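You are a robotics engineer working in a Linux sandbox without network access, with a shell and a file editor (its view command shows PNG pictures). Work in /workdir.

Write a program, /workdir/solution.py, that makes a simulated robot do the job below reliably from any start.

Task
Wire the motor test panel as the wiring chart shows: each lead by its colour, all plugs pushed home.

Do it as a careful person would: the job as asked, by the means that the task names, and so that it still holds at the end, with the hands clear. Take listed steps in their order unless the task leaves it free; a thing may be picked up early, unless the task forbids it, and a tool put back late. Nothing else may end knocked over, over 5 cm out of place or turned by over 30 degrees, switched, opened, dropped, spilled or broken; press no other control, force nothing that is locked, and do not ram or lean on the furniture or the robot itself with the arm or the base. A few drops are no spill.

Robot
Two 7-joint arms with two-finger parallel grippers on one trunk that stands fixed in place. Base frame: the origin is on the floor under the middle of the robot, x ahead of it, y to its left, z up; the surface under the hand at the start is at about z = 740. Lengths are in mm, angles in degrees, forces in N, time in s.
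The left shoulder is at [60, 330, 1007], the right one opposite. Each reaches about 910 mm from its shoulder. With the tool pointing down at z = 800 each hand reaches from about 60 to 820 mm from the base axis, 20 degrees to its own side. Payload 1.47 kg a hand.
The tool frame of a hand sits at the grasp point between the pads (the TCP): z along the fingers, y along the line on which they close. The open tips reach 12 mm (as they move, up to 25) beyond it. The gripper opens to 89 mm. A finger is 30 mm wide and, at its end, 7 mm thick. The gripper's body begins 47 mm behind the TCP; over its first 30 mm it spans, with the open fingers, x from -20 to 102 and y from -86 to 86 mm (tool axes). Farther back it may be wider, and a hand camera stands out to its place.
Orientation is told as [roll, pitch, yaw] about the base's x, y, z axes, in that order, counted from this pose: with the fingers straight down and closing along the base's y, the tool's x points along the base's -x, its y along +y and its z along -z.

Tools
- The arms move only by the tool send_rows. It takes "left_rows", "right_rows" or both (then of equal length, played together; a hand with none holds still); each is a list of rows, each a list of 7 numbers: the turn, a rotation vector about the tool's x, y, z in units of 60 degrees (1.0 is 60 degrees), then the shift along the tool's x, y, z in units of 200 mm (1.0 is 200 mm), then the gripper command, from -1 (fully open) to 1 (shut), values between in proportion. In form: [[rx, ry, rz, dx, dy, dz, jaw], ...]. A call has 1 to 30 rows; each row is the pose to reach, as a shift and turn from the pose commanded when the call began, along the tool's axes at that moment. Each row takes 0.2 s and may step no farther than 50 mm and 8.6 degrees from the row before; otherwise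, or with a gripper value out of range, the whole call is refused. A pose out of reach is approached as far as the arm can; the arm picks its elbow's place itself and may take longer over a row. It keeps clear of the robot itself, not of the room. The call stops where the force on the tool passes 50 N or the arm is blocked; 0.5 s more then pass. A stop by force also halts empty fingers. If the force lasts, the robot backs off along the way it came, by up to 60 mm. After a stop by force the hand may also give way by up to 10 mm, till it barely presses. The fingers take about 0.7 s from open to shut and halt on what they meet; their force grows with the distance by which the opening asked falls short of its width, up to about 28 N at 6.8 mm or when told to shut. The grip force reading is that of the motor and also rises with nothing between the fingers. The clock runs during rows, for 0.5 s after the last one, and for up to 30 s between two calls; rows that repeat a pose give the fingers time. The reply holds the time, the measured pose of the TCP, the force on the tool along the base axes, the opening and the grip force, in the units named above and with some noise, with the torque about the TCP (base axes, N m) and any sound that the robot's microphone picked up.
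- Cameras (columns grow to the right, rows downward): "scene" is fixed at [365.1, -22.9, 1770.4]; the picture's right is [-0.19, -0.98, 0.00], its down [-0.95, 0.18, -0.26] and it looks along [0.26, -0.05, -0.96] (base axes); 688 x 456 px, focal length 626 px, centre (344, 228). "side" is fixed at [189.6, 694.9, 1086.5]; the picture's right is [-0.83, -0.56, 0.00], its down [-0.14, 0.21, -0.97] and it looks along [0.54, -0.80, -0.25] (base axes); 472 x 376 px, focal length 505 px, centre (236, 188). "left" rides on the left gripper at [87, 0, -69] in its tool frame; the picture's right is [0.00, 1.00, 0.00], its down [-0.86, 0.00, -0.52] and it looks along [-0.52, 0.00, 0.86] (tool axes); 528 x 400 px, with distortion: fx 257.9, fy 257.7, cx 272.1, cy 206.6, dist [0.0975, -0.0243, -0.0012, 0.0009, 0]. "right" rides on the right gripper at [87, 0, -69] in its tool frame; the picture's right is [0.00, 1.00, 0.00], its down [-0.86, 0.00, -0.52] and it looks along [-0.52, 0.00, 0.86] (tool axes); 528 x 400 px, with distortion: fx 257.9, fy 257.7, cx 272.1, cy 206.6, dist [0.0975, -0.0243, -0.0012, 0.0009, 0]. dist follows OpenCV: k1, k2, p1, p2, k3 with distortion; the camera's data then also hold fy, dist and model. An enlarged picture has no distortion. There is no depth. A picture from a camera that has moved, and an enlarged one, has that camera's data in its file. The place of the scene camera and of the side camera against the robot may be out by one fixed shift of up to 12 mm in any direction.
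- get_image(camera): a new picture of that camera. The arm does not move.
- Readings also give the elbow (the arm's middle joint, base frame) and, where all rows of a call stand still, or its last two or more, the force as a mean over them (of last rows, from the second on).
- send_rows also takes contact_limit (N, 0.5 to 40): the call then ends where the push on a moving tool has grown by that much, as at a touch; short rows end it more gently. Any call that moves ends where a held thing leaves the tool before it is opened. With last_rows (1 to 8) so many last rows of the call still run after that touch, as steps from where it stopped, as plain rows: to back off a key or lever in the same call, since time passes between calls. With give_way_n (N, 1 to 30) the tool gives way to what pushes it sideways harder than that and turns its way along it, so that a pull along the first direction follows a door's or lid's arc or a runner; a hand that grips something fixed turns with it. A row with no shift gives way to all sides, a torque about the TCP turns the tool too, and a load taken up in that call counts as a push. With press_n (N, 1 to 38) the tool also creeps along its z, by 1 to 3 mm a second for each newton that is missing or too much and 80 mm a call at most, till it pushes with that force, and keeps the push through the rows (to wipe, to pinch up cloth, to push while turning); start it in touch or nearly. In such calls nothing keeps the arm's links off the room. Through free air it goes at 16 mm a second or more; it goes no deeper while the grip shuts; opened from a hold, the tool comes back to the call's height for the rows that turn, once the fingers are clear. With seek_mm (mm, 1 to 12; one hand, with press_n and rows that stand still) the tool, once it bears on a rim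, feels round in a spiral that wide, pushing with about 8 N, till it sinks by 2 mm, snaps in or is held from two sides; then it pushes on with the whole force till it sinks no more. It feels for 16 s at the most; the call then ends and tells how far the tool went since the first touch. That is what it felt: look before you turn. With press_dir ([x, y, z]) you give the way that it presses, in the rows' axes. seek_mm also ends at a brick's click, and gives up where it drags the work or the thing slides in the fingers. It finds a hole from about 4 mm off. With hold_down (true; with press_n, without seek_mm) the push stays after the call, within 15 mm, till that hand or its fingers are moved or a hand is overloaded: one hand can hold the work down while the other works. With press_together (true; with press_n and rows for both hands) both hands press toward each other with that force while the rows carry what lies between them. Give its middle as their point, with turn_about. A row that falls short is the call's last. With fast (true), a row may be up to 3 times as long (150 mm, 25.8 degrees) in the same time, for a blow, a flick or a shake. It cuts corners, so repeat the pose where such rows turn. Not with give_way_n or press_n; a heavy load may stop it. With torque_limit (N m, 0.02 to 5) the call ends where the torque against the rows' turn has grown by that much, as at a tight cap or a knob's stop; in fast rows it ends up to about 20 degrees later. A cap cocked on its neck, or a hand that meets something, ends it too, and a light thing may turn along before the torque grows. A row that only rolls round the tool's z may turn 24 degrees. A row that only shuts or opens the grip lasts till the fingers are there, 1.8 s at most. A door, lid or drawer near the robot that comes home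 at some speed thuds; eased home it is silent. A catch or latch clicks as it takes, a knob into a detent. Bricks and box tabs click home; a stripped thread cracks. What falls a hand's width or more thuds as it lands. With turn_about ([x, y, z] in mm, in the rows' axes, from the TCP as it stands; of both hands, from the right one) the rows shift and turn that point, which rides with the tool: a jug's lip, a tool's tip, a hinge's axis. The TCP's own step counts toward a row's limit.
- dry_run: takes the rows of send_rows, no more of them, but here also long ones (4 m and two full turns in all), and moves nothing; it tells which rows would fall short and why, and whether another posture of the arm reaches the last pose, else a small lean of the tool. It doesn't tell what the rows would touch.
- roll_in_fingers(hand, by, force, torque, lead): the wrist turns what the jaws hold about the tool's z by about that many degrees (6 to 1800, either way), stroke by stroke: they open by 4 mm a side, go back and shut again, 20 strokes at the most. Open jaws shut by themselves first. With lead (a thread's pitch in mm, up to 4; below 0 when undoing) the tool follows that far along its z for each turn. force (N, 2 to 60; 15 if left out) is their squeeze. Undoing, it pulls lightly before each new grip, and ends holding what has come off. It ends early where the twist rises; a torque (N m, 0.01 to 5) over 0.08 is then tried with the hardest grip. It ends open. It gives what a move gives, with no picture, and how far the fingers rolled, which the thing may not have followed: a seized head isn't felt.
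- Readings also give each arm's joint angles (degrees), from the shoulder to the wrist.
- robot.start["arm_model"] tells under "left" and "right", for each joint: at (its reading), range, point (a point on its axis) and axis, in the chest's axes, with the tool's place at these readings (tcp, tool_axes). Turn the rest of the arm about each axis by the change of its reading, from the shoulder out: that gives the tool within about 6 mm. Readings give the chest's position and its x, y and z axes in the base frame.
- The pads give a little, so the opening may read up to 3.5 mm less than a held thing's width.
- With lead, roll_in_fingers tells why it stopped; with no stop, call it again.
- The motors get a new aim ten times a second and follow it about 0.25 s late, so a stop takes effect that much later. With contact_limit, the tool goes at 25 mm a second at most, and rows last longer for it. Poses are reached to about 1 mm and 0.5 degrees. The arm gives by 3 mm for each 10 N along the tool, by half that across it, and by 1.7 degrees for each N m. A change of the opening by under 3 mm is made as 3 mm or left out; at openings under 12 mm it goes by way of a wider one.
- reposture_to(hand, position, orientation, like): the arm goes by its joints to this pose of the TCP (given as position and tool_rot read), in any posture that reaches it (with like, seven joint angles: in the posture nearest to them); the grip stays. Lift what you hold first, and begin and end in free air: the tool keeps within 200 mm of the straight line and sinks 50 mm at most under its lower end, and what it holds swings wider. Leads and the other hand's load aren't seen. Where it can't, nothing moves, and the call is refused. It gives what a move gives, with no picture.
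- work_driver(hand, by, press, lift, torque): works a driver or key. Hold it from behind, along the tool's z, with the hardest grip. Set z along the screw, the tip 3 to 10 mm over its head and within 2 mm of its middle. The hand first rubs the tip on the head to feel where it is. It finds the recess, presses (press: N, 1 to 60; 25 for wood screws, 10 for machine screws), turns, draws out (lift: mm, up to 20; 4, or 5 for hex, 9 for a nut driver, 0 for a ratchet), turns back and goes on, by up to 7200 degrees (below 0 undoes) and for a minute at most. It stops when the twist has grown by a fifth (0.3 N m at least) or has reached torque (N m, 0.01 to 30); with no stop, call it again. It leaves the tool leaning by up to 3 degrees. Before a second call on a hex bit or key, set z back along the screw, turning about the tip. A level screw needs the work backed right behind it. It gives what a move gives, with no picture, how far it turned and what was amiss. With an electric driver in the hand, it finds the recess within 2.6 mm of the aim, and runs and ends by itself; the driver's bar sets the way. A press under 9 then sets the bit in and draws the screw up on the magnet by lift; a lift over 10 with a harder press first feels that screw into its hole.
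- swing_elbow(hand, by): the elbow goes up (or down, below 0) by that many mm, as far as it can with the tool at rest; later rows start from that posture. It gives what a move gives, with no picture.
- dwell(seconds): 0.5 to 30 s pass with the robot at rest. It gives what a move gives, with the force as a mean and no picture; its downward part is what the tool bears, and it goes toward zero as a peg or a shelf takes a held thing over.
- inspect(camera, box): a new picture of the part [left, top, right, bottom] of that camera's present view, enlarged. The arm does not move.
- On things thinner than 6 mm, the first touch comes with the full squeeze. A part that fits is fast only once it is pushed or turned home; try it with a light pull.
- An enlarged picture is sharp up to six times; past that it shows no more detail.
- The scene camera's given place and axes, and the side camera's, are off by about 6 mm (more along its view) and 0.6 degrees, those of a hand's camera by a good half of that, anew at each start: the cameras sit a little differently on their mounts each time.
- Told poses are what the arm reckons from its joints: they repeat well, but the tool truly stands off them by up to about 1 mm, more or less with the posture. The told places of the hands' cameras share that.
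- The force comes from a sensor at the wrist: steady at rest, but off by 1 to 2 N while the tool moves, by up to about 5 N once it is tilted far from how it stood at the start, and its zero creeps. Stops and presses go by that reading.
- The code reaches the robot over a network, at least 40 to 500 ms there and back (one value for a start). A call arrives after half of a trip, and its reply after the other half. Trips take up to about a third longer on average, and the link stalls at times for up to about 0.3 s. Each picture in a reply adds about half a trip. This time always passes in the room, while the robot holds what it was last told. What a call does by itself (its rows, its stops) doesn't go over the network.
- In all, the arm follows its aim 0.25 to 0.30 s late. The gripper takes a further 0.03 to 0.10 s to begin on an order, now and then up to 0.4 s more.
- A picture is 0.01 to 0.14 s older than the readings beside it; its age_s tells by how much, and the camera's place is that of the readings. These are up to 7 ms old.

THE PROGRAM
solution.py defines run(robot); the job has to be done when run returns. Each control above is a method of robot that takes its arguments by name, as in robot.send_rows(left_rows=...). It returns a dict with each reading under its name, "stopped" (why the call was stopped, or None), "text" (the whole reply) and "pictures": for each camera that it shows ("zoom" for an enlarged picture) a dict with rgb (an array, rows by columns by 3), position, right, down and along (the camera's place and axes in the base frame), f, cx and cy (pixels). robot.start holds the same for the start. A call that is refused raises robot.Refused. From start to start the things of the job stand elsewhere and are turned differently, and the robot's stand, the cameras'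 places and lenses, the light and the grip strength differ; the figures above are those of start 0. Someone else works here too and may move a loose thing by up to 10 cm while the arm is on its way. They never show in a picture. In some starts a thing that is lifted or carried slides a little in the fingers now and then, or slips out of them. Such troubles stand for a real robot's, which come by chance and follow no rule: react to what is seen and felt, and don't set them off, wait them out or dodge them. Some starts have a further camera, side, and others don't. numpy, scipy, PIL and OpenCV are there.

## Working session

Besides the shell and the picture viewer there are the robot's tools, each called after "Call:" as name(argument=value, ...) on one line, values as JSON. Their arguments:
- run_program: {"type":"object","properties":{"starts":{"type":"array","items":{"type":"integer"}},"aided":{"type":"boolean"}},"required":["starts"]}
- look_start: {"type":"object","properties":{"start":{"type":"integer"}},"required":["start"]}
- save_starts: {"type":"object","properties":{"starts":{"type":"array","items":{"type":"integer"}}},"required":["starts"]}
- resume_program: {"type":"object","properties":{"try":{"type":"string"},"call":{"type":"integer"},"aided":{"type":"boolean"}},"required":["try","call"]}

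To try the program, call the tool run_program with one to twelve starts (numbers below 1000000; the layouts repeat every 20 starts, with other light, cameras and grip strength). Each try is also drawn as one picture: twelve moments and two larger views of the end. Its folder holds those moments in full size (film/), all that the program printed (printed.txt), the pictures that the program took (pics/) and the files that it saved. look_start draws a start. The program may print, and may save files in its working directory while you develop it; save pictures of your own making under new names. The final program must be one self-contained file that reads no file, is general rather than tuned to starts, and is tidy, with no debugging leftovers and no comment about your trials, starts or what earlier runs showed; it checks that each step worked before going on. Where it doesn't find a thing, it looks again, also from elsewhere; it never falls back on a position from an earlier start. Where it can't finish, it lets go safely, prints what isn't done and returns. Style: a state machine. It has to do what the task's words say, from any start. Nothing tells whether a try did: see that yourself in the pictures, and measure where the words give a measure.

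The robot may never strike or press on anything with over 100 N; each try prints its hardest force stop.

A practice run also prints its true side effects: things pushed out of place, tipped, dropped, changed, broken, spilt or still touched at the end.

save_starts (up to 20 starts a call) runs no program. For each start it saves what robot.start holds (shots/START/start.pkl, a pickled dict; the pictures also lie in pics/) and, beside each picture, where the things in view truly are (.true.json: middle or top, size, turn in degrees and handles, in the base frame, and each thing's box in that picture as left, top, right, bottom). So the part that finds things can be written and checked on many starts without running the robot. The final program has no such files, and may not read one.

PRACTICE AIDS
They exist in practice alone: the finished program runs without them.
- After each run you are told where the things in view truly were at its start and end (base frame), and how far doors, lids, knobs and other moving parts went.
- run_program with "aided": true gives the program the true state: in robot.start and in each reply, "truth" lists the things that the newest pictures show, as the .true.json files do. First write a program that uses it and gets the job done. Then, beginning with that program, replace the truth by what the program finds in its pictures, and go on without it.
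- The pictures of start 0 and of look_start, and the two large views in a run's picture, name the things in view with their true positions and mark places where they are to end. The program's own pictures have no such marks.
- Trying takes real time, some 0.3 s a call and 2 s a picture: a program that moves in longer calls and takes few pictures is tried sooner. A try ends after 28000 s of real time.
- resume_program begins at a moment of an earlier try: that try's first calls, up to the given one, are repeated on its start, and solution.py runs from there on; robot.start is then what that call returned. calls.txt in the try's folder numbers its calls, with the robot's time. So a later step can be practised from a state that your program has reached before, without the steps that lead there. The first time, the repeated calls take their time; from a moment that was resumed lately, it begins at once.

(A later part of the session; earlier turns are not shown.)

View /workdir/v/m.png

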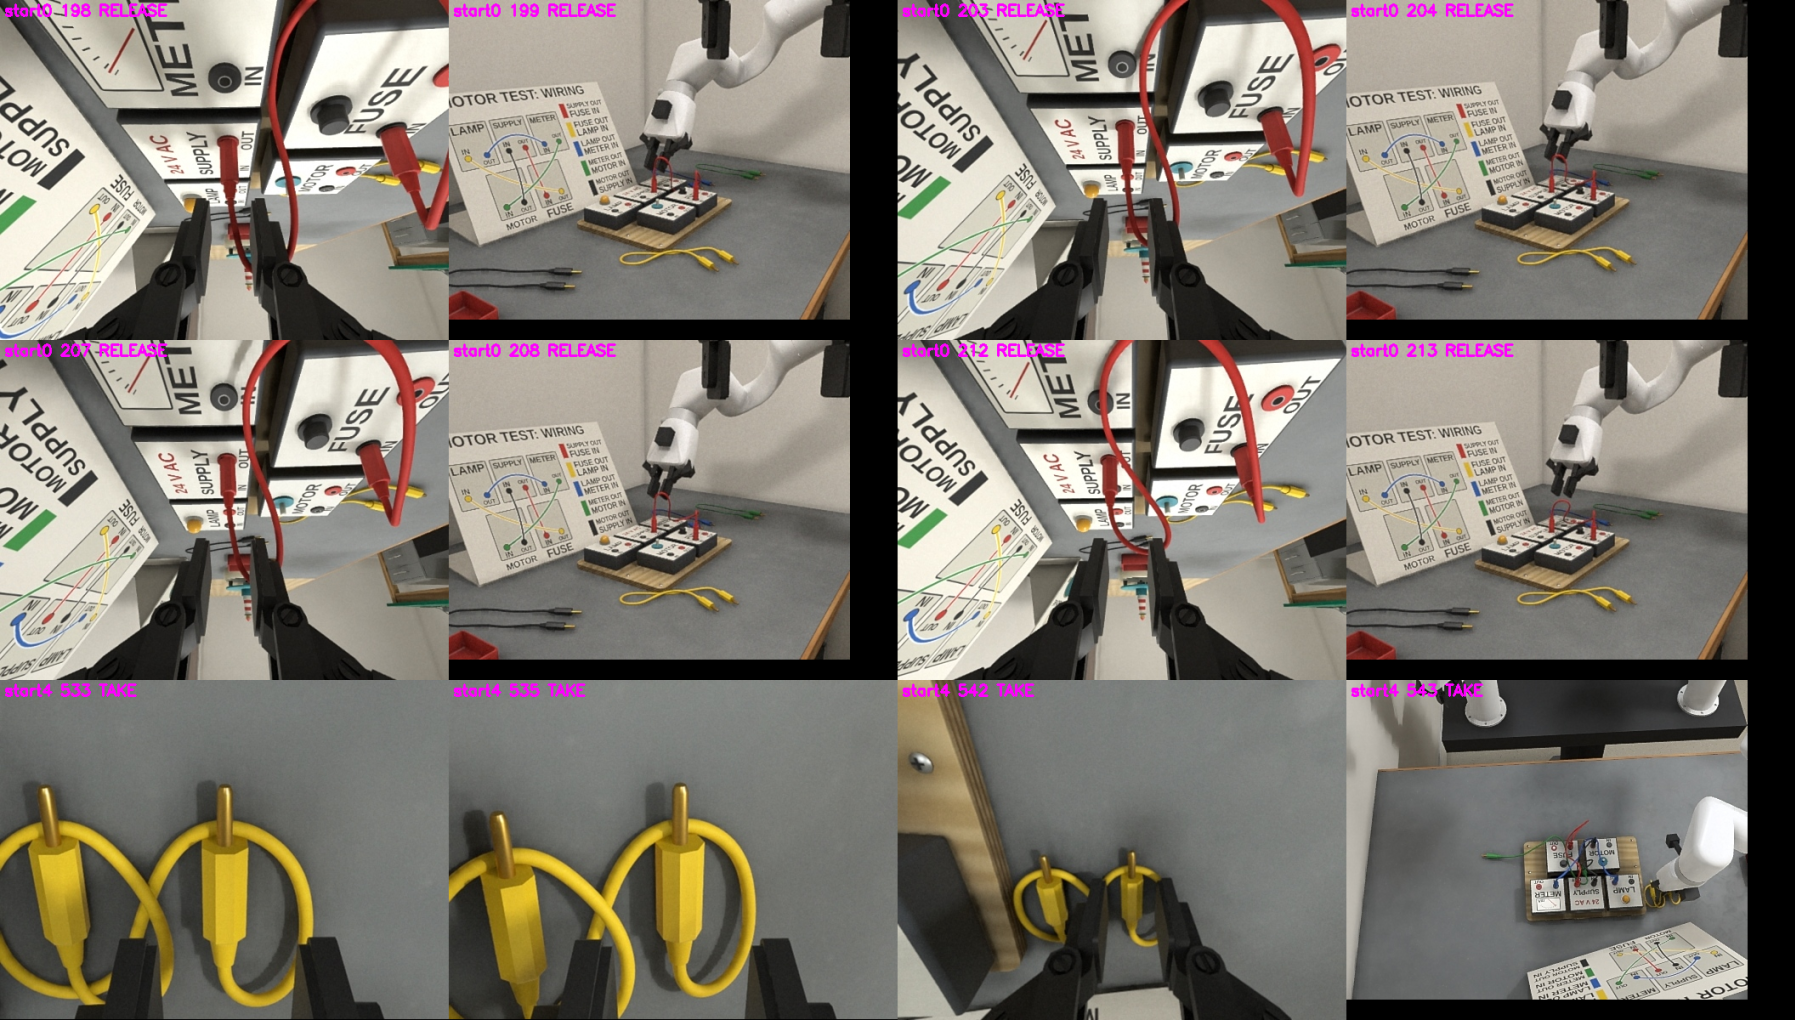

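```bash
cd /workdir && ls && wc -l src/*.py && cat mk.sh && cat src/a_head.py src/b_motion.py
```

```text
a.out
a.pk
an1.py
an2.py
b.out
b.pk
b1.py
b2.py
b3.py
b4.py
c1.py
c2.py
c3.py
c4.py
cal.pk
common.py
e1.py
e2.py
e3.py
e4.py
e5.py
k1.py
k2.py
k3.pk
k3.py
k4.py
k5.py
k6.py
ld.py
lg.sh
lib0.py
mk.sh
mont.py
p1.py
p2.py
p3.py
p4.py
pics
runs
sc.py
sh.py
shots
solution.py
src
src_v1
src_v2
src_v3
start0
story.py
t1.py
t2.py
t3.out
t3.py
t4.py
t5.py
t6.py
t7.py
t8.py
t9.py
v
   119 src/a_head.py
   434 src/b_motion.py
    84 src/c_view.py
    37 src/d_panel.py
    92 src/dev.py
    92 src/e_survey.py
   253 src/f_plugs.py
   423 src/g_plan.py
   757 src/h_job.py
    13 src/x_arm.py
    25 src/x_collect.py
    27 src/x_seat.py
    18 src/x_settle.py
  2374 total
cd /workdir; cat src/[a-c]_*.py src/d_*.py src/[e-w]_*.py src/dev.py > solution.py; python3 -c "import solution"
"""Wire the motor test panel as its chart shows.

A state machine.  The hand cameras find the panel and the plugs.  A lying plug is taken with
a leaning hand, so that it stands upright once the hand has swung over; a plug that can't be
taken like that is first laid out on the free bench.  Each plug is then felt into its socket
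and pushed till it snaps home.  Lengths are in mm, forces in N, angles in degrees (joint
angles in radians).
"""
from dataclasses import dataclass, field, replace
from enum import Enum, auto

import cv2
import numpy as np
from scipy.optimize import least_squares
from scipy.spatial.transform import Rotation

# The chart: each lead's two sockets.
WIRING = {
    "red": ("SUPPLY OUT", "FUSE IN"),
    "black": ("SUPPLY IN", "MOTOR OUT"),
    "blue": ("METER IN", "LAMP OUT"),
    "yellow": ("LAMP IN", "FUSE OUT"),
    "green": ("METER OUT", "MOTOR IN"),
}

# The panel, in its own frame: x to the back, y to the left, z = 0 on top of the sockets.
MODULES = {"LAMP": (71.5, 94.0), "SUPPLY": (71.5, 0.0), "METER": (71.5, -94.0),
           "MOTOR": (-28.5, 50.0), "FUSE": (-28.5, -50.0)}
SOCKETS = {f"{name} {pole}": np.array([x - 21.5, y + dy, 0.0])
           for name, (x, y) in MODULES.items() for pole, dy in (("IN", 21.0), ("OUT", -21.0))}
MODULE_HALF, COLLAR_R, COLLAR_H = 42.0, 7.0, 3.0
BOARD_X, BOARD_Y, BOARD_TOP, BENCH_TOP = (-86.0, 126.0), 148.0, -33.0, -45.0
KNOBS = {"LAMP": (12.0, 24.0), "MOTOR": (4.0, 14.0), "FUSE": (10.0, 11.0)}  # radius, top

# The part of the bench that the arms keep to, in the panel's frame.
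FRONT_EDGE, RIGHT_WALL, LEFT_CLUTTER = -340.0, -550.0, 410.0

# A lead; stations along a plug are counted from the tip of its pin.
PIN_END, MIDDLE, BODY_END, PLUG_END = 15.5, 29.5, 43.5, 53.5
PIN_R, BODY_R, CORD_R, CORD_LENGTH = 2.0, 6.0, 2.0, 350.0

# The hand, in the tool frame.
PAD_HALF, PAD_TIP, FULL_GAP = 16.0, 24.7, 88.8
CAMERA_AT = np.array([87.0, 0.0, -69.0])
CAMERA_TILT = 31.0

UP = np.array([0.0, 0.0, 1.0])
HAND_DOWN = np.diag([-1.0, 1.0, -1.0])


def unit(v):
    return v / np.linalg.norm(v, axis=-1, keepdims=True)


def level(heading):
    """The level unit vector with this heading."""
    a = np.radians(heading)
    return np.stack([np.cos(a), np.sin(a), np.zeros_like(a)], -1)


def heading_of(v):
    return float(np.degrees(np.arctan2(v[1], v[0])))


def wrap(angle):
    return (angle + 180.0) % 360.0 - 180.0


def tool_axes(heading, tilt):
    """Tool axes with the camera's side to this heading and the fingers tilted that way."""
    heading, tilt = np.broadcast_arrays(np.asarray(heading, float), np.radians(tilt))
    out, sin, cos = level(heading), np.sin(tilt)[..., None], np.cos(tilt)[..., None]
    x, z = out * cos + UP * sin, out * sin - UP * cos
    return np.stack([x, np.cross(z, x), z], -1)


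def turn(vector):
    """The rotation matrix of a rotation vector in degrees."""
    return Rotation.from_rotvec(vector, degrees=True).as_matrix()


def turn_vector(R):
    """The rotation vectors, in radians, of many rotation matrices."""
    sine = (R[:, [2, 0, 1], [1, 2, 0]] - R[:, [1, 2, 0], [2, 0, 1]]) / 2
    size = np.linalg.norm(sine, axis=1) + 1e-12
    return sine * (np.arctan2(size, (np.trace(R, axis1=1, axis2=2) - 1) / 2) / size)[:, None]


def floats(values):
    return [float(v) for v in values]


class Panel:
    """Where the panel stands."""

    def __init__(self, x, y, z, yaw):
        self.pose = np.array([x, y, z, yaw], float)
        self.origin, self.axes = self.pose[:3], turn([0, 0, yaw])
        self.bench = z + BENCH_TOP

    def to_base(self, points):
        return np.asarray(points, float) @ self.axes.T + self.origin

    def to_own(self, points):
        return (points - self.origin) @ self.axes

    def socket(self, name):
        return self.to_base(SOCKETS[name])

    def top_at(self, point):
        """The height of the surface under a point: a module, the board or the bench."""
        x, y, _ = self.to_own(point)
        if any(max(abs(x - mx), abs(y - my)) < MODULE_HALF for mx, my in MODULES.values()):
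            return self.origin[2] - COLLAR_H
        if BOARD_X[0] < x < BOARD_X[1] and abs(y) < BOARD_Y:
            return self.origin[2] + BOARD_TOP
        return self.bench


# ---------------------------------------------------------------- arms and obstacles

class Chain:
    """The kinematics of one arm, for many postures at once."""

    def __init__(self, start, side):
        model = start["arm_model"][side]
        chest, origin = np.array(start["chest axes"]).T, np.array(start["chest position"])
        self.zero = np.radians(model["at"])
        self.low, self.high = np.radians(model["range"]).T
        self.points = np.array(model["point"]) @ chest.T + origin
        self.axes = unit(np.array(model["axis"]) @ chest.T)
        self.tcp = chest @ model["tcp"] + origin
        self.tool = Rotation.from_matrix(chest @ np.array(model["tool_axes"]).T).as_matrix()
        self.skew = np.array([np.cross(np.eye(3), axis) for axis in self.axes])
        self.mirror = np.sign(self.axes[4] @ (self.points[5] - self.points[3]))
        self.wall = -np.inf  # the y of the wall to the right, once it is known

    def forward(self, q):
        """TCP, tool axes, joint places and joint axes of the postures q."""
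        change = np.atleast_2d(q) - self.zero
        n = len(change)
        R, shift = np.tile(np.eye(3), (n, 1, 1)), np.zeros((n, 3))
        places, axes = np.empty((n, 7, 3)), np.empty((n, 7, 3))
        for j, K in enumerate(self.skew):
            places[:, j], axes[:, j] = R @ self.points[j] + shift, R @ self.axes[j]
            angle = change[:, j, None, None]
            R = R @ (np.eye(3) + np.sin(angle) * K + (1 - np.cos(angle)) * (K @ K))
            shift = places[:, j] - R @ self.points[j]
        return R @ self.tcp + shift, R @ self.tool, places, axes

    def solve(self, p, R, q, rounds=40, ease=0.0):
        """Postures near q for the poses p, R, and which of them get there.

        With ease, the spare joint motion lifts the elbow, draws it off the wall and leaves
        the joints' ends; without, this is how the arm itself follows a straight move."""
        q = np.array(np.atleast_2d(q), float)
        low, high = self.low + 0.1, self.high - 0.1
        for k in range(rounds + 1):
            tcp, tool, places, axes = self.forward(q)
            miss = np.hstack([(p - tcp) / 300, turn_vector(R @ tool.transpose(0, 2, 1))])
            if k == rounds:
                return q, np.linalg.norm(miss, axis=1) < 3e-3
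            J = np.concatenate([np.cross(axes, tcp[:, None] - places) / 300, axes], 2)
            wish = np.zeros_like(q)
            if ease and k < rounds - 2:
                wish = np.maximum(0, low + 0.6 - q) - np.maximum(0, q - high + 0.6)
                housing = places[:, 3] - 72 * self.mirror * axes[:, 3]
                sway = np.cross(axes[:, :3], housing[:, None] - places[:, :3]) / 300
                sag = np.clip((places[:, 0, 2] + 200 - places[:, 3, 2]) / 300, 0, 1)
                crowded = np.clip((self.wall + 135 - housing[:, 1]) / 70, 0, 1)
                wish[:, :3] += sway[..., 2] * sag[:, None] + sway[..., 1] * crowded[:, None]
                wish *= ease
            rest = miss - np.einsum("nji,nj->ni", J, wish)
            gain = np.linalg.solve(J.transpose(0, 2, 1) @ J + 5e-4 * np.eye(6), rest[..., None])
            step = wish + (J @ gain)[..., 0]
            step *= np.minimum(1, 0.4 / (np.abs(step).max(1) + 1e-9))[:, None]
            q = np.clip(q + step, low, high)

    def strain(self, q):
        """How awkward postures are: joints near their ends, a low or inward elbow, a stretch."""
        q = np.atleast_2d(q)
        places = self.forward(q)[2]
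        room = np.degrees(np.minimum(q - self.low, self.high - q))
        shoulder, elbow, wrist = places[:, 0], places[:, 3], places[:, 5]
        return ((np.maximum(0, 28 - room) / 12) ** 2).sum(1) \
            + (np.maximum(0, shoulder[:, 2] + 140 - elbow[:, 2]) / 90) ** 2 \
            + (np.maximum(0, 190 - np.hypot(elbow[:, 1], np.maximum(elbow[:, 0], 0))) / 50) ** 2 \
            + (np.maximum(0, np.linalg.norm(wrist - shoulder, axis=1) - 620) / 15) ** 2

    def balls(self, places, axes):
        """Balls that cover the arm between shoulder and wrist: their places and radii."""
        shoulder, top, elbow, wrist = places[:, [0, 2, 3, 5]].transpose(1, 0, 2)
        hinge, fore, bend = self.mirror * axes[:, 3:6].transpose(1, 0, 2)
        points = [0.2 * shoulder + 0.8 * top, elbow, elbow - 72 * hinge,
                  wrist - 262 * fore - 55 * hinge, wrist - 175 * fore - 10 * hinge,
                  wrist - 95 * fore - 36 * bend, wrist - 52 * bend, wrist]
        return np.stack(points, 1), np.array([60.0, 56, 52, 52, 55, 58, 50, 55])


def finger_balls(gap):
    """Small balls along the rims of the finger tips: x, y, z and radius in the tool frame."""
    tip = PAD_TIP - 13.0 * (gap / FULL_GAP) ** 3
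    rim = [(x, tip - 3.5) for x in (-12.5, -6, 0, 6, 12.5)]
    rim += [(x, tip - back) for x in (-12.5, 12.5) for back in (11, 20, 32)]
    balls = [(x, s * (gap / 2 + 3.5), z, 3.5) for x, z in rim for s in (-1, 1)]
    balls += [(0, s * (gap / 2 + 6.5), tip - back, 7.5) for back in (21, 34) for s in (-1, 1)]
    return np.array(balls)


def body_balls(gap):
    """Balls that cover the gripper's body, its linkage, its camera and the flange."""
    paired = [(0, gap / 2 + 14, -26, 15), (0, 47 + gap / 3, -58, 13), (0, 26, -70, 29),
              (0, 22, -105, 34), (0, 14, -140, 40), (-45, 9, -96, 17), (-45, 9, -117, 17)]
    single = [(93, 0, -86, 20), (70, 0, -105, 8), (50, 0, -118, 8),
              (0, 0, -180, 41), (0, 0, -220, 41), (0, 0, -255, 43)]
    return np.array([(x, s * y, z, r) for x, y, z, r in paired for s in (-1, 1)] + single, float)


def box_distance(points, boxes):
    """The distance from points to the nearest of some boxes (low corner, high corner)."""
    best = np.full(points.shape[:-1], np.inf)
    for low, high in boxes:
        out = np.maximum(np.asarray(low) - points, points - np.asarray(high))
        inside = np.minimum(out.max(-1), 0)
        best = np.minimum(best, np.sqrt((np.maximum(out, 0) ** 2).sum(-1)) + inside)
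    return best


class Room:
    """What the arms have to keep clear of."""

    def __init__(self, panel, filled=()):
        self.panel, self.filled = panel, list(filled)
        h = MODULE_HALF
        self.low = [((BOARD_X[0], -BOARD_Y, -99), (BOARD_X[1], BOARD_Y, BOARD_TOP))]
        self.low += [((x - h, y - h, -99), (x + h, y + h, -COLLAR_H)) for x, y in MODULES.values()]
        for name, (r, top) in KNOBS.items():
            x, y = MODULES[name]
            self.low.append(((x + 23 - r, y - r, -9), (x + 23 + r, y + r, top)))
        self.cords = []
        for name in self.filled:
            at = SOCKETS[name]
            self.low.append((at - [7, 7, 5], at + [7, 7, PLUG_END - PIN_END + 6]))
            self.cords.append((at - [35, 35, 0], at + [35, 35, 80]))
        self.tall = [((-2000, -2000, -999), (2000, RIGHT_WALL, 2000)),
                     ((-150, LEFT_CLUTTER, -99), (40, 2000, BENCH_TOP + 45)),
                     ((-200, LEFT_CLUTTER + 140, -99), (40, 2000, BENCH_TOP + 260)),
                     ((40, LEFT_CLUTTER + 20, -99), (2000, 2000, BENCH_TOP + 340))]

    def distance(self, points):
        """From points in the base frame to everything solid but the bench top."""
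        own = self.panel.to_own(points)
        x, y, z = own[..., 0], own[..., 1], own[..., 2] - BENCH_TOP
        chart = np.maximum.reduce([0.906 * (BOARD_X[1] - x) + 0.423 * z, z - 290,
                                   -270 - y, y - 370])
        best = np.minimum(chart, box_distance(own, self.tall))
        near = (z < 190) & (np.abs(x) < 230) & (np.abs(y) < 260)
        best[near] = np.minimum(best[near], box_distance(own[near], self.low))
        return best

    def ball_room(self, p, R, balls, bench=True):
        """The least clearance of balls that ride with tools at the poses p, R."""
        points = p[:, None] + balls[:, :3] @ R.transpose(0, 2, 1)
        gaps = self.distance(points)
        if bench:
            gaps = np.minimum(gaps, points[..., 2] - self.panel.bench)
        return (gaps - balls[:, 3]).min(1)

    def among_cords(self, p, R, balls):
        """How deep such balls reach in among the cords that arch over the plugs."""
        if not self.cords:
            return np.zeros(len(p))
        points = self.panel.to_own(p[:, None] + balls[:, :3] @ R.transpose(0, 2, 1))
        return np.maximum(0, balls[:, 3] - box_distance(points, self.cords)).max(1)


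class Arm:
    """One arm of the robot: its readings, its moves and the planning of its postures."""

    def __init__(self, link, side):
        self.link, self.side = link, side
        self.sign = 1 if side == "left" else -1
        self.chain = Chain(link.last, side)
        self.random = np.random.default_rng(1)
        self.jaw, self.other, self.home = -1.0, None, None
        self.room = None  # what its straight moves keep clear of, once that is known
        self.mount = np.zeros(6)  # how the camera sits off its told place: shift, turn

    # Readings

    def read(self, name):
        return np.array(self.link.last[f"{self.side}_{name}"], float)

    @property
    def pose(self):
        rot = Rotation.from_euler("xyz", self.read("tool_rot"), degrees=True).as_matrix()
        return self.read("position"), rot @ HAND_DOWN

    @property
    def joints(self):
        return np.radians(self.read("joint angles"))

    @property
    def gap(self):
        return float(self.read("finger_gap"))

    @property
    def force(self):
        steady = f"{self.side}_mean force" in self.link.last
        return self.read("mean force" if steady else "ft_force")

    # Moves

    def shift(self, by, spin=(0, 0, 0), step=25.0, rest=2, **options):
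        """Move the commanded pose by a shift and a turn (base axes); True if not stopped."""
        p, R = self.pose
        if self.room and np.linalg.norm(by) + 4 * np.linalg.norm(spin) > 25 \
                and not len(self.foresee([p + by], [turn(spin) @ R])):
            return False
        by, spin = R.T @ np.asarray(by, float), R.T @ np.asarray(spin, float)
        n = int(np.ceil(max(np.linalg.norm(by) / step, np.linalg.norm(spin) / 6, 1)))
        n = min(n, 30 - rest)
        rows = [floats([*spin * k / n / 60, *by * k / n / 200, self.jaw]) for k in range(1, n + 1)]
        reply = self.link.call("send_rows", **{f"{self.side}_rows": rows + rows[-1:] * rest},
                               **options)
        return not reply["stopped"]

    def move(self, p, R=None, **options):
        """Go straight to a pose; True if not stopped."""
        here, axes = self.pose
        spin = np.zeros(3) if R is None else \
            Rotation.from_matrix(R @ axes.T).as_rotvec(degrees=True)
        return self.shift(p - here, spin, **options)

    def trace(self, places, axes, **options):
        """Go through some poses in one call; True if not stopped."""
        here, start = self.pose
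        rows, p, R = [], here, start
        for goal, goal_axes in zip(places, axes):
            spin = Rotation.from_matrix(goal_axes @ R.T).as_rotvec(degrees=True)
            n = int(np.ceil(max(np.linalg.norm(goal - p) / 40, np.linalg.norm(spin) / 8, 1)))
            for share in np.arange(1, n + 1) / n:
                turned = Rotation.from_matrix(start.T @ turn(spin * share) @ R)
                rows.append(floats([*turned.as_rotvec(degrees=True) / 60,
                                    *(p + (goal - p) * share - here) @ start / 200, self.jaw]))
            p, R = goal, goal_axes
        reply = self.link.call("send_rows", **{f"{self.side}_rows": rows[:30]}, **options)
        return not reply["stopped"]

    def set_gap(self, gap):
        self.jaw = float(np.clip(1 - 2 * gap / FULL_GAP, -1, 1))
        self.shift(np.zeros(3), rest=1)

    def repose(self, q, p=None, R=None):
        """Go by the joints to the posture q (to the pose p, R, if given)."""
        if p is None:
            p, R = (part[0] for part in self.chain.forward(q)[:2])
        angles = Rotation.from_matrix(R @ HAND_DOWN).as_euler("xyz", degrees=True)
        try:
            reply = self.link.call("reposture_to", hand=self.side, position=floats(p),
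                                   orientation=floats(angles), like=floats(np.degrees(q)))
        except self.link.robot.Refused:
            return False
        return not reply["stopped"] and np.linalg.norm(self.pose[0] - p) < 10

    def line_up(self, room, places, axes, goal):
        """Swing the elbow so that tracing these poses will end near the posture goal."""
        p, R = self.pose
        for place, tool in [*zip(places[::-1], axes[::-1]), (p, R)]:
            goal, reached = self.chain.solve(place, tool, goal, 5)
        apart = np.abs(goal - self.joints).max()
        for left in range(int(np.ceil(apart / 0.3)), 0, -1) if reached[0] and apart > 0.1 else ():
            q, reached = self.chain.solve(p, R, self.joints + (goal - self.joints) / left, 5)
            clear = self.arm_room(room, np.vstack([self.joints, q]))
            if not reached[0] or np.abs(q - self.joints).max() > 0.5 \
                    or clear[1] < min(22, clear[0]) or not self.repose(q[0], p, R):
                break

    # Planning

    def foresee(self, places, axes):
        """The postures that straight moves through some poses lead to, as far as they are free."""
        (p, R), q, postures = self.pose, self.joints, []
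        margin = min(22, self.arm_room(self.room, q)[0] - 2)
        for goal, goal_axes in zip(places, axes):
            spin = Rotation.from_matrix(goal_axes @ R.T).as_rotvec(degrees=True)
            n = int(np.ceil(max(np.linalg.norm(goal - p) / 18, np.linalg.norm(spin) / 5, 1)))
            for share in np.arange(1, n + 1) / n:
                q, reached = self.chain.solve(p + (goal - p) * share, turn(spin * share) @ R, q, 4)
                if not reached[0] or self.arm_room(self.room, q)[0] < margin:
                    return np.reshape(postures, (-1, 7))
            p, R = goal, goal_axes
            postures.append(q[0])
        return np.array(postures)

    def hand(self):
        """Balls over the hand as it is open now, in the tool frame."""
        return np.vstack([body_balls(self.gap), finger_balls(self.gap)[::3]])

    def all_balls(self, q, gap):
        """Balls over the whole arm and hand in the postures q: their places and radii."""
        p, R, places, axes = self.chain.forward(q)
        hand = np.vstack([body_balls(gap), [(0, s * (gap / 2 + 6), 4, 24) for s in (-1, 1)]])
        links, radii = self.chain.balls(places, axes)
        return (np.concatenate([links, p[:, None] + hand[:, :3] @ R.transpose(0, 2, 1)], 1),
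                np.concatenate([radii, hand[:, 3]]))

    def arm_room(self, room, q, parked=False):
        """Clearance of the arm from the room, and of arm and hand from the rest of the robot.

        With parked, the other arm is taken to have made way."""
        points, radii = self.all_balls(q, 40.0)
        links = points[:, :8]
        gaps = np.minimum(room.distance(links), links[..., 2] - room.panel.bench) - radii[:8]
        known = parked and self.other.home is not None
        theirs, their_radii = self.other.all_balls(self.other.home if known else self.other.joints,
                                                   self.other.gap)
        solid, solid_radii = list(theirs[0, ::2]), list(their_radii[::2] + 15)
        for arm in (self, self.other):
            solid += [arm.chain.points[0] - [0, 0, down] for down in (0, 110, 220)]
            solid_radii += [75.0] * 3
        apart = np.linalg.norm(points[:, 2::2, None] - np.array(solid), axis=-1) \
            - radii[2::2, None] - np.array(solid_radii)
        return np.minimum(gaps.min(1), apart.min((1, 2)) - 15)

    def postures(self, room, p, R, seeds=40, parked=False):
        """Free postures for the poses p, R: which pose each is for, the posture, its cost."""
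        p, R = np.reshape(p, (-1, 3)), np.reshape(R, (-1, 3, 3))
        which = np.repeat(np.arange(len(p)), seeds)
        q = self.random.uniform(self.chain.low, self.chain.high, (len(which), 7))
        near = np.arange(len(q)) % 3 == 0
        q[near] = self.joints + self.random.normal(0, 0.4, (near.sum(), 7))
        q[::seeds] = self.joints
        q, _ = self.chain.solve(p[which], R[which], q, 22)
        q, reached = self.chain.solve(p[which], R[which], q, 14, ease=0.3)
        which, q = which[reached], q[reached]
        if not len(q):
            return which, q, np.zeros(0)
        clear = self.arm_room(room, q, parked)
        cost = self.chain.strain(q) + (np.maximum(0, 70 - clear) / 30) ** 2
        return which[clear > 30], q[clear > 30], cost[clear > 30]

    def way_costs(self, room, starts, ends):
        """The costs of going straight by the joints; infinite where that isn't free."""
        starts, ends = np.broadcast_arrays(np.atleast_2d(starts), np.atleast_2d(ends))
        n = int(np.clip(np.abs(ends - starts).max() / 0.12, 6, 30))
        q = starts[:, None] + np.linspace(0, 1, n)[:, None] * (ends - starts)[:, None]
        q = q.reshape(-1, 7)
        p, R = self.chain.forward(q)[:2]
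        hand = self.hand()
        cost = np.abs(ends - starts).max(1) * 0.6 + np.linalg.norm(ends - starts, axis=1) * 0.3 \
            + room.among_cords(p, R, hand + [0, 0, 0, 25]).reshape(-1, n).max(1) / 8
        for clear, margin, slack in ((room.ball_room(p, R, hand), 40, 4),
                                     (self.arm_room(room, q), 22, 0.1)):
            clear = clear.reshape(-1, n)
            cost[clear.min(1) < np.minimum(margin, clear[:, [0, -1]].min(1) - slack)] = np.inf
        return cost

    def route(self, room, goals, costs):
        """The best of some goal postures (its index) and the postures on the way there."""
        here = self.joints
        order = np.argsort(costs + 0.6 * np.abs(goals - here).max(1))[:14]
        total = costs[order] + self.way_costs(room, here, goals[order])
        least = (costs[order] + 1.2 * np.abs(goals[order] - here).max(1)).min()
        best, answer = total.min(), (order[total.argmin()], [goals[order[total.argmin()]]])
        for attempt, k in enumerate(np.resize(order[:4], 10)):
            if best < least + 1.5 or (np.isfinite(best) and attempt >= 4):
                break
            share = self.random.uniform(0, 1, (90, 1))
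            via = here + share * (goals[k] - here) + self.random.normal(0, 0.45, (90, 7))
            via = np.clip(via, self.chain.low + 0.15, self.chain.high - 0.15)
            p, R = self.chain.forward(via)[:2]
            via = via[(p[:, 2] > room.panel.bench + 180) & (self.arm_room(room, via) > 30)
                      & (room.ball_room(p, R, self.hand()) > 60)][:20]
            if len(via):
                cost = costs[k] + 0.5 + self.way_costs(room, here, via) \
                    + self.way_costs(room, via, goals[k])
                if cost.min() < best:
                    best, answer = cost.min(), (k, [via[cost.argmin()], goals[k]])
        return answer if np.isfinite(best) else (None, [])

    def follow(self, way, p=None, R=None):
        """Go through postures, in pieces short enough to stay on the planned way."""
        for k, goal in enumerate(way):
            start = self.joints
            pieces = max(1, int(np.ceil((np.abs(goal - start) / [1, 1, 1, 1, 1.3, 1.3, 2]).max())))
            for piece in range(1, pieces + 1):
                last = piece == pieces and k == len(way) - 1
                q = start + (goal - start) * piece / pieces
                if not (self.repose(q, p, R) if last else self.repose(q)):
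                    return False
        return True

    def go(self, room, p, R, extra=0.0):
        """Take the empty hand to the best of some poses; False if none can be reached."""
        p, R = np.reshape(p, (-1, 3)), np.reshape(R, (-1, 3, 3))
        extra = np.broadcast_to(extra, len(p))
        free = np.flatnonzero(room.ball_room(p, R, self.hand()) > 25)
        for _ in range(3 if len(free) else 0):
            which, q, cost = self.postures(room, p[free], R[free], max(12, 120 // len(free)))
            if not len(q):
                return False
            k, way = self.route(room, q, cost + extra[free[which]])
            if way and self.follow(way, p[free[which[k]]], R[free[which[k]]]):
                return True
        return False

    def reach(self, room, q, p=None, R=None):
        """Take the empty hand to a posture (to the pose p, R, if given); False if it can't."""
        for _ in range(2):
            way = self.route(room, q[None], np.zeros(1))[1]
            if way and self.follow(way, p, R):
                return True
        return False

    def park(self, room):
        """Stand high up on the own side, out of the other arm's way."""
        if self.home is None:
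            spot = self.chain.points[0] + [240, 0, 90]
            spot[1] = max(spot[1] + self.sign * 30, self.chain.wall + 170)
            headings = -self.sign * np.array([45.0, 90, 135])
            _, q, cost = self.postures(room, np.tile(spot, (3, 1)), tool_axes(headings, 0))
            if not len(q):
                return
            self.home = q[np.argmin(cost + 0.5 * np.abs(q[:, [0, 2, 4, 6]]).sum(1))]
        for _ in range(3):
            if np.linalg.norm(self.pose[0] - self.chain.forward(self.home)[0]) < 15 \
                    or self.reach(room, self.home):
                return
            self.shift(UP * 60, contact_limit=6)

    def look_at(self, room, target, distance, headings=range(0, 360, 30), slants=(0,)):
        """Aim the camera at a point from that far; slant is the view's angle to the vertical."""
        options = np.array([(h, s) for s in slants for h in headings], float)
        R = tool_axes(options[:, 0], CAMERA_TILT - options[:, 1])
        along = R @ [-np.sin(np.radians(CAMERA_TILT)), 0, np.cos(np.radians(CAMERA_TILT))]
        p = target - along * distance - R @ CAMERA_AT
        return self.go(room, p, R, np.abs(options[:, 1] - slants[0]) / 12)


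class Link:
    """The calls to the robot, and its latest readings."""

    def __init__(self, robot):
        self.robot, self.last, self.heard = robot, robot.start, ""

    def call(self, name, **arguments):
        self.last = getattr(self.robot, name)(**arguments)
        self.heard += "".join(line for line in self.last["text"].splitlines()
                              if line.startswith("heard"))
        return self.last
```

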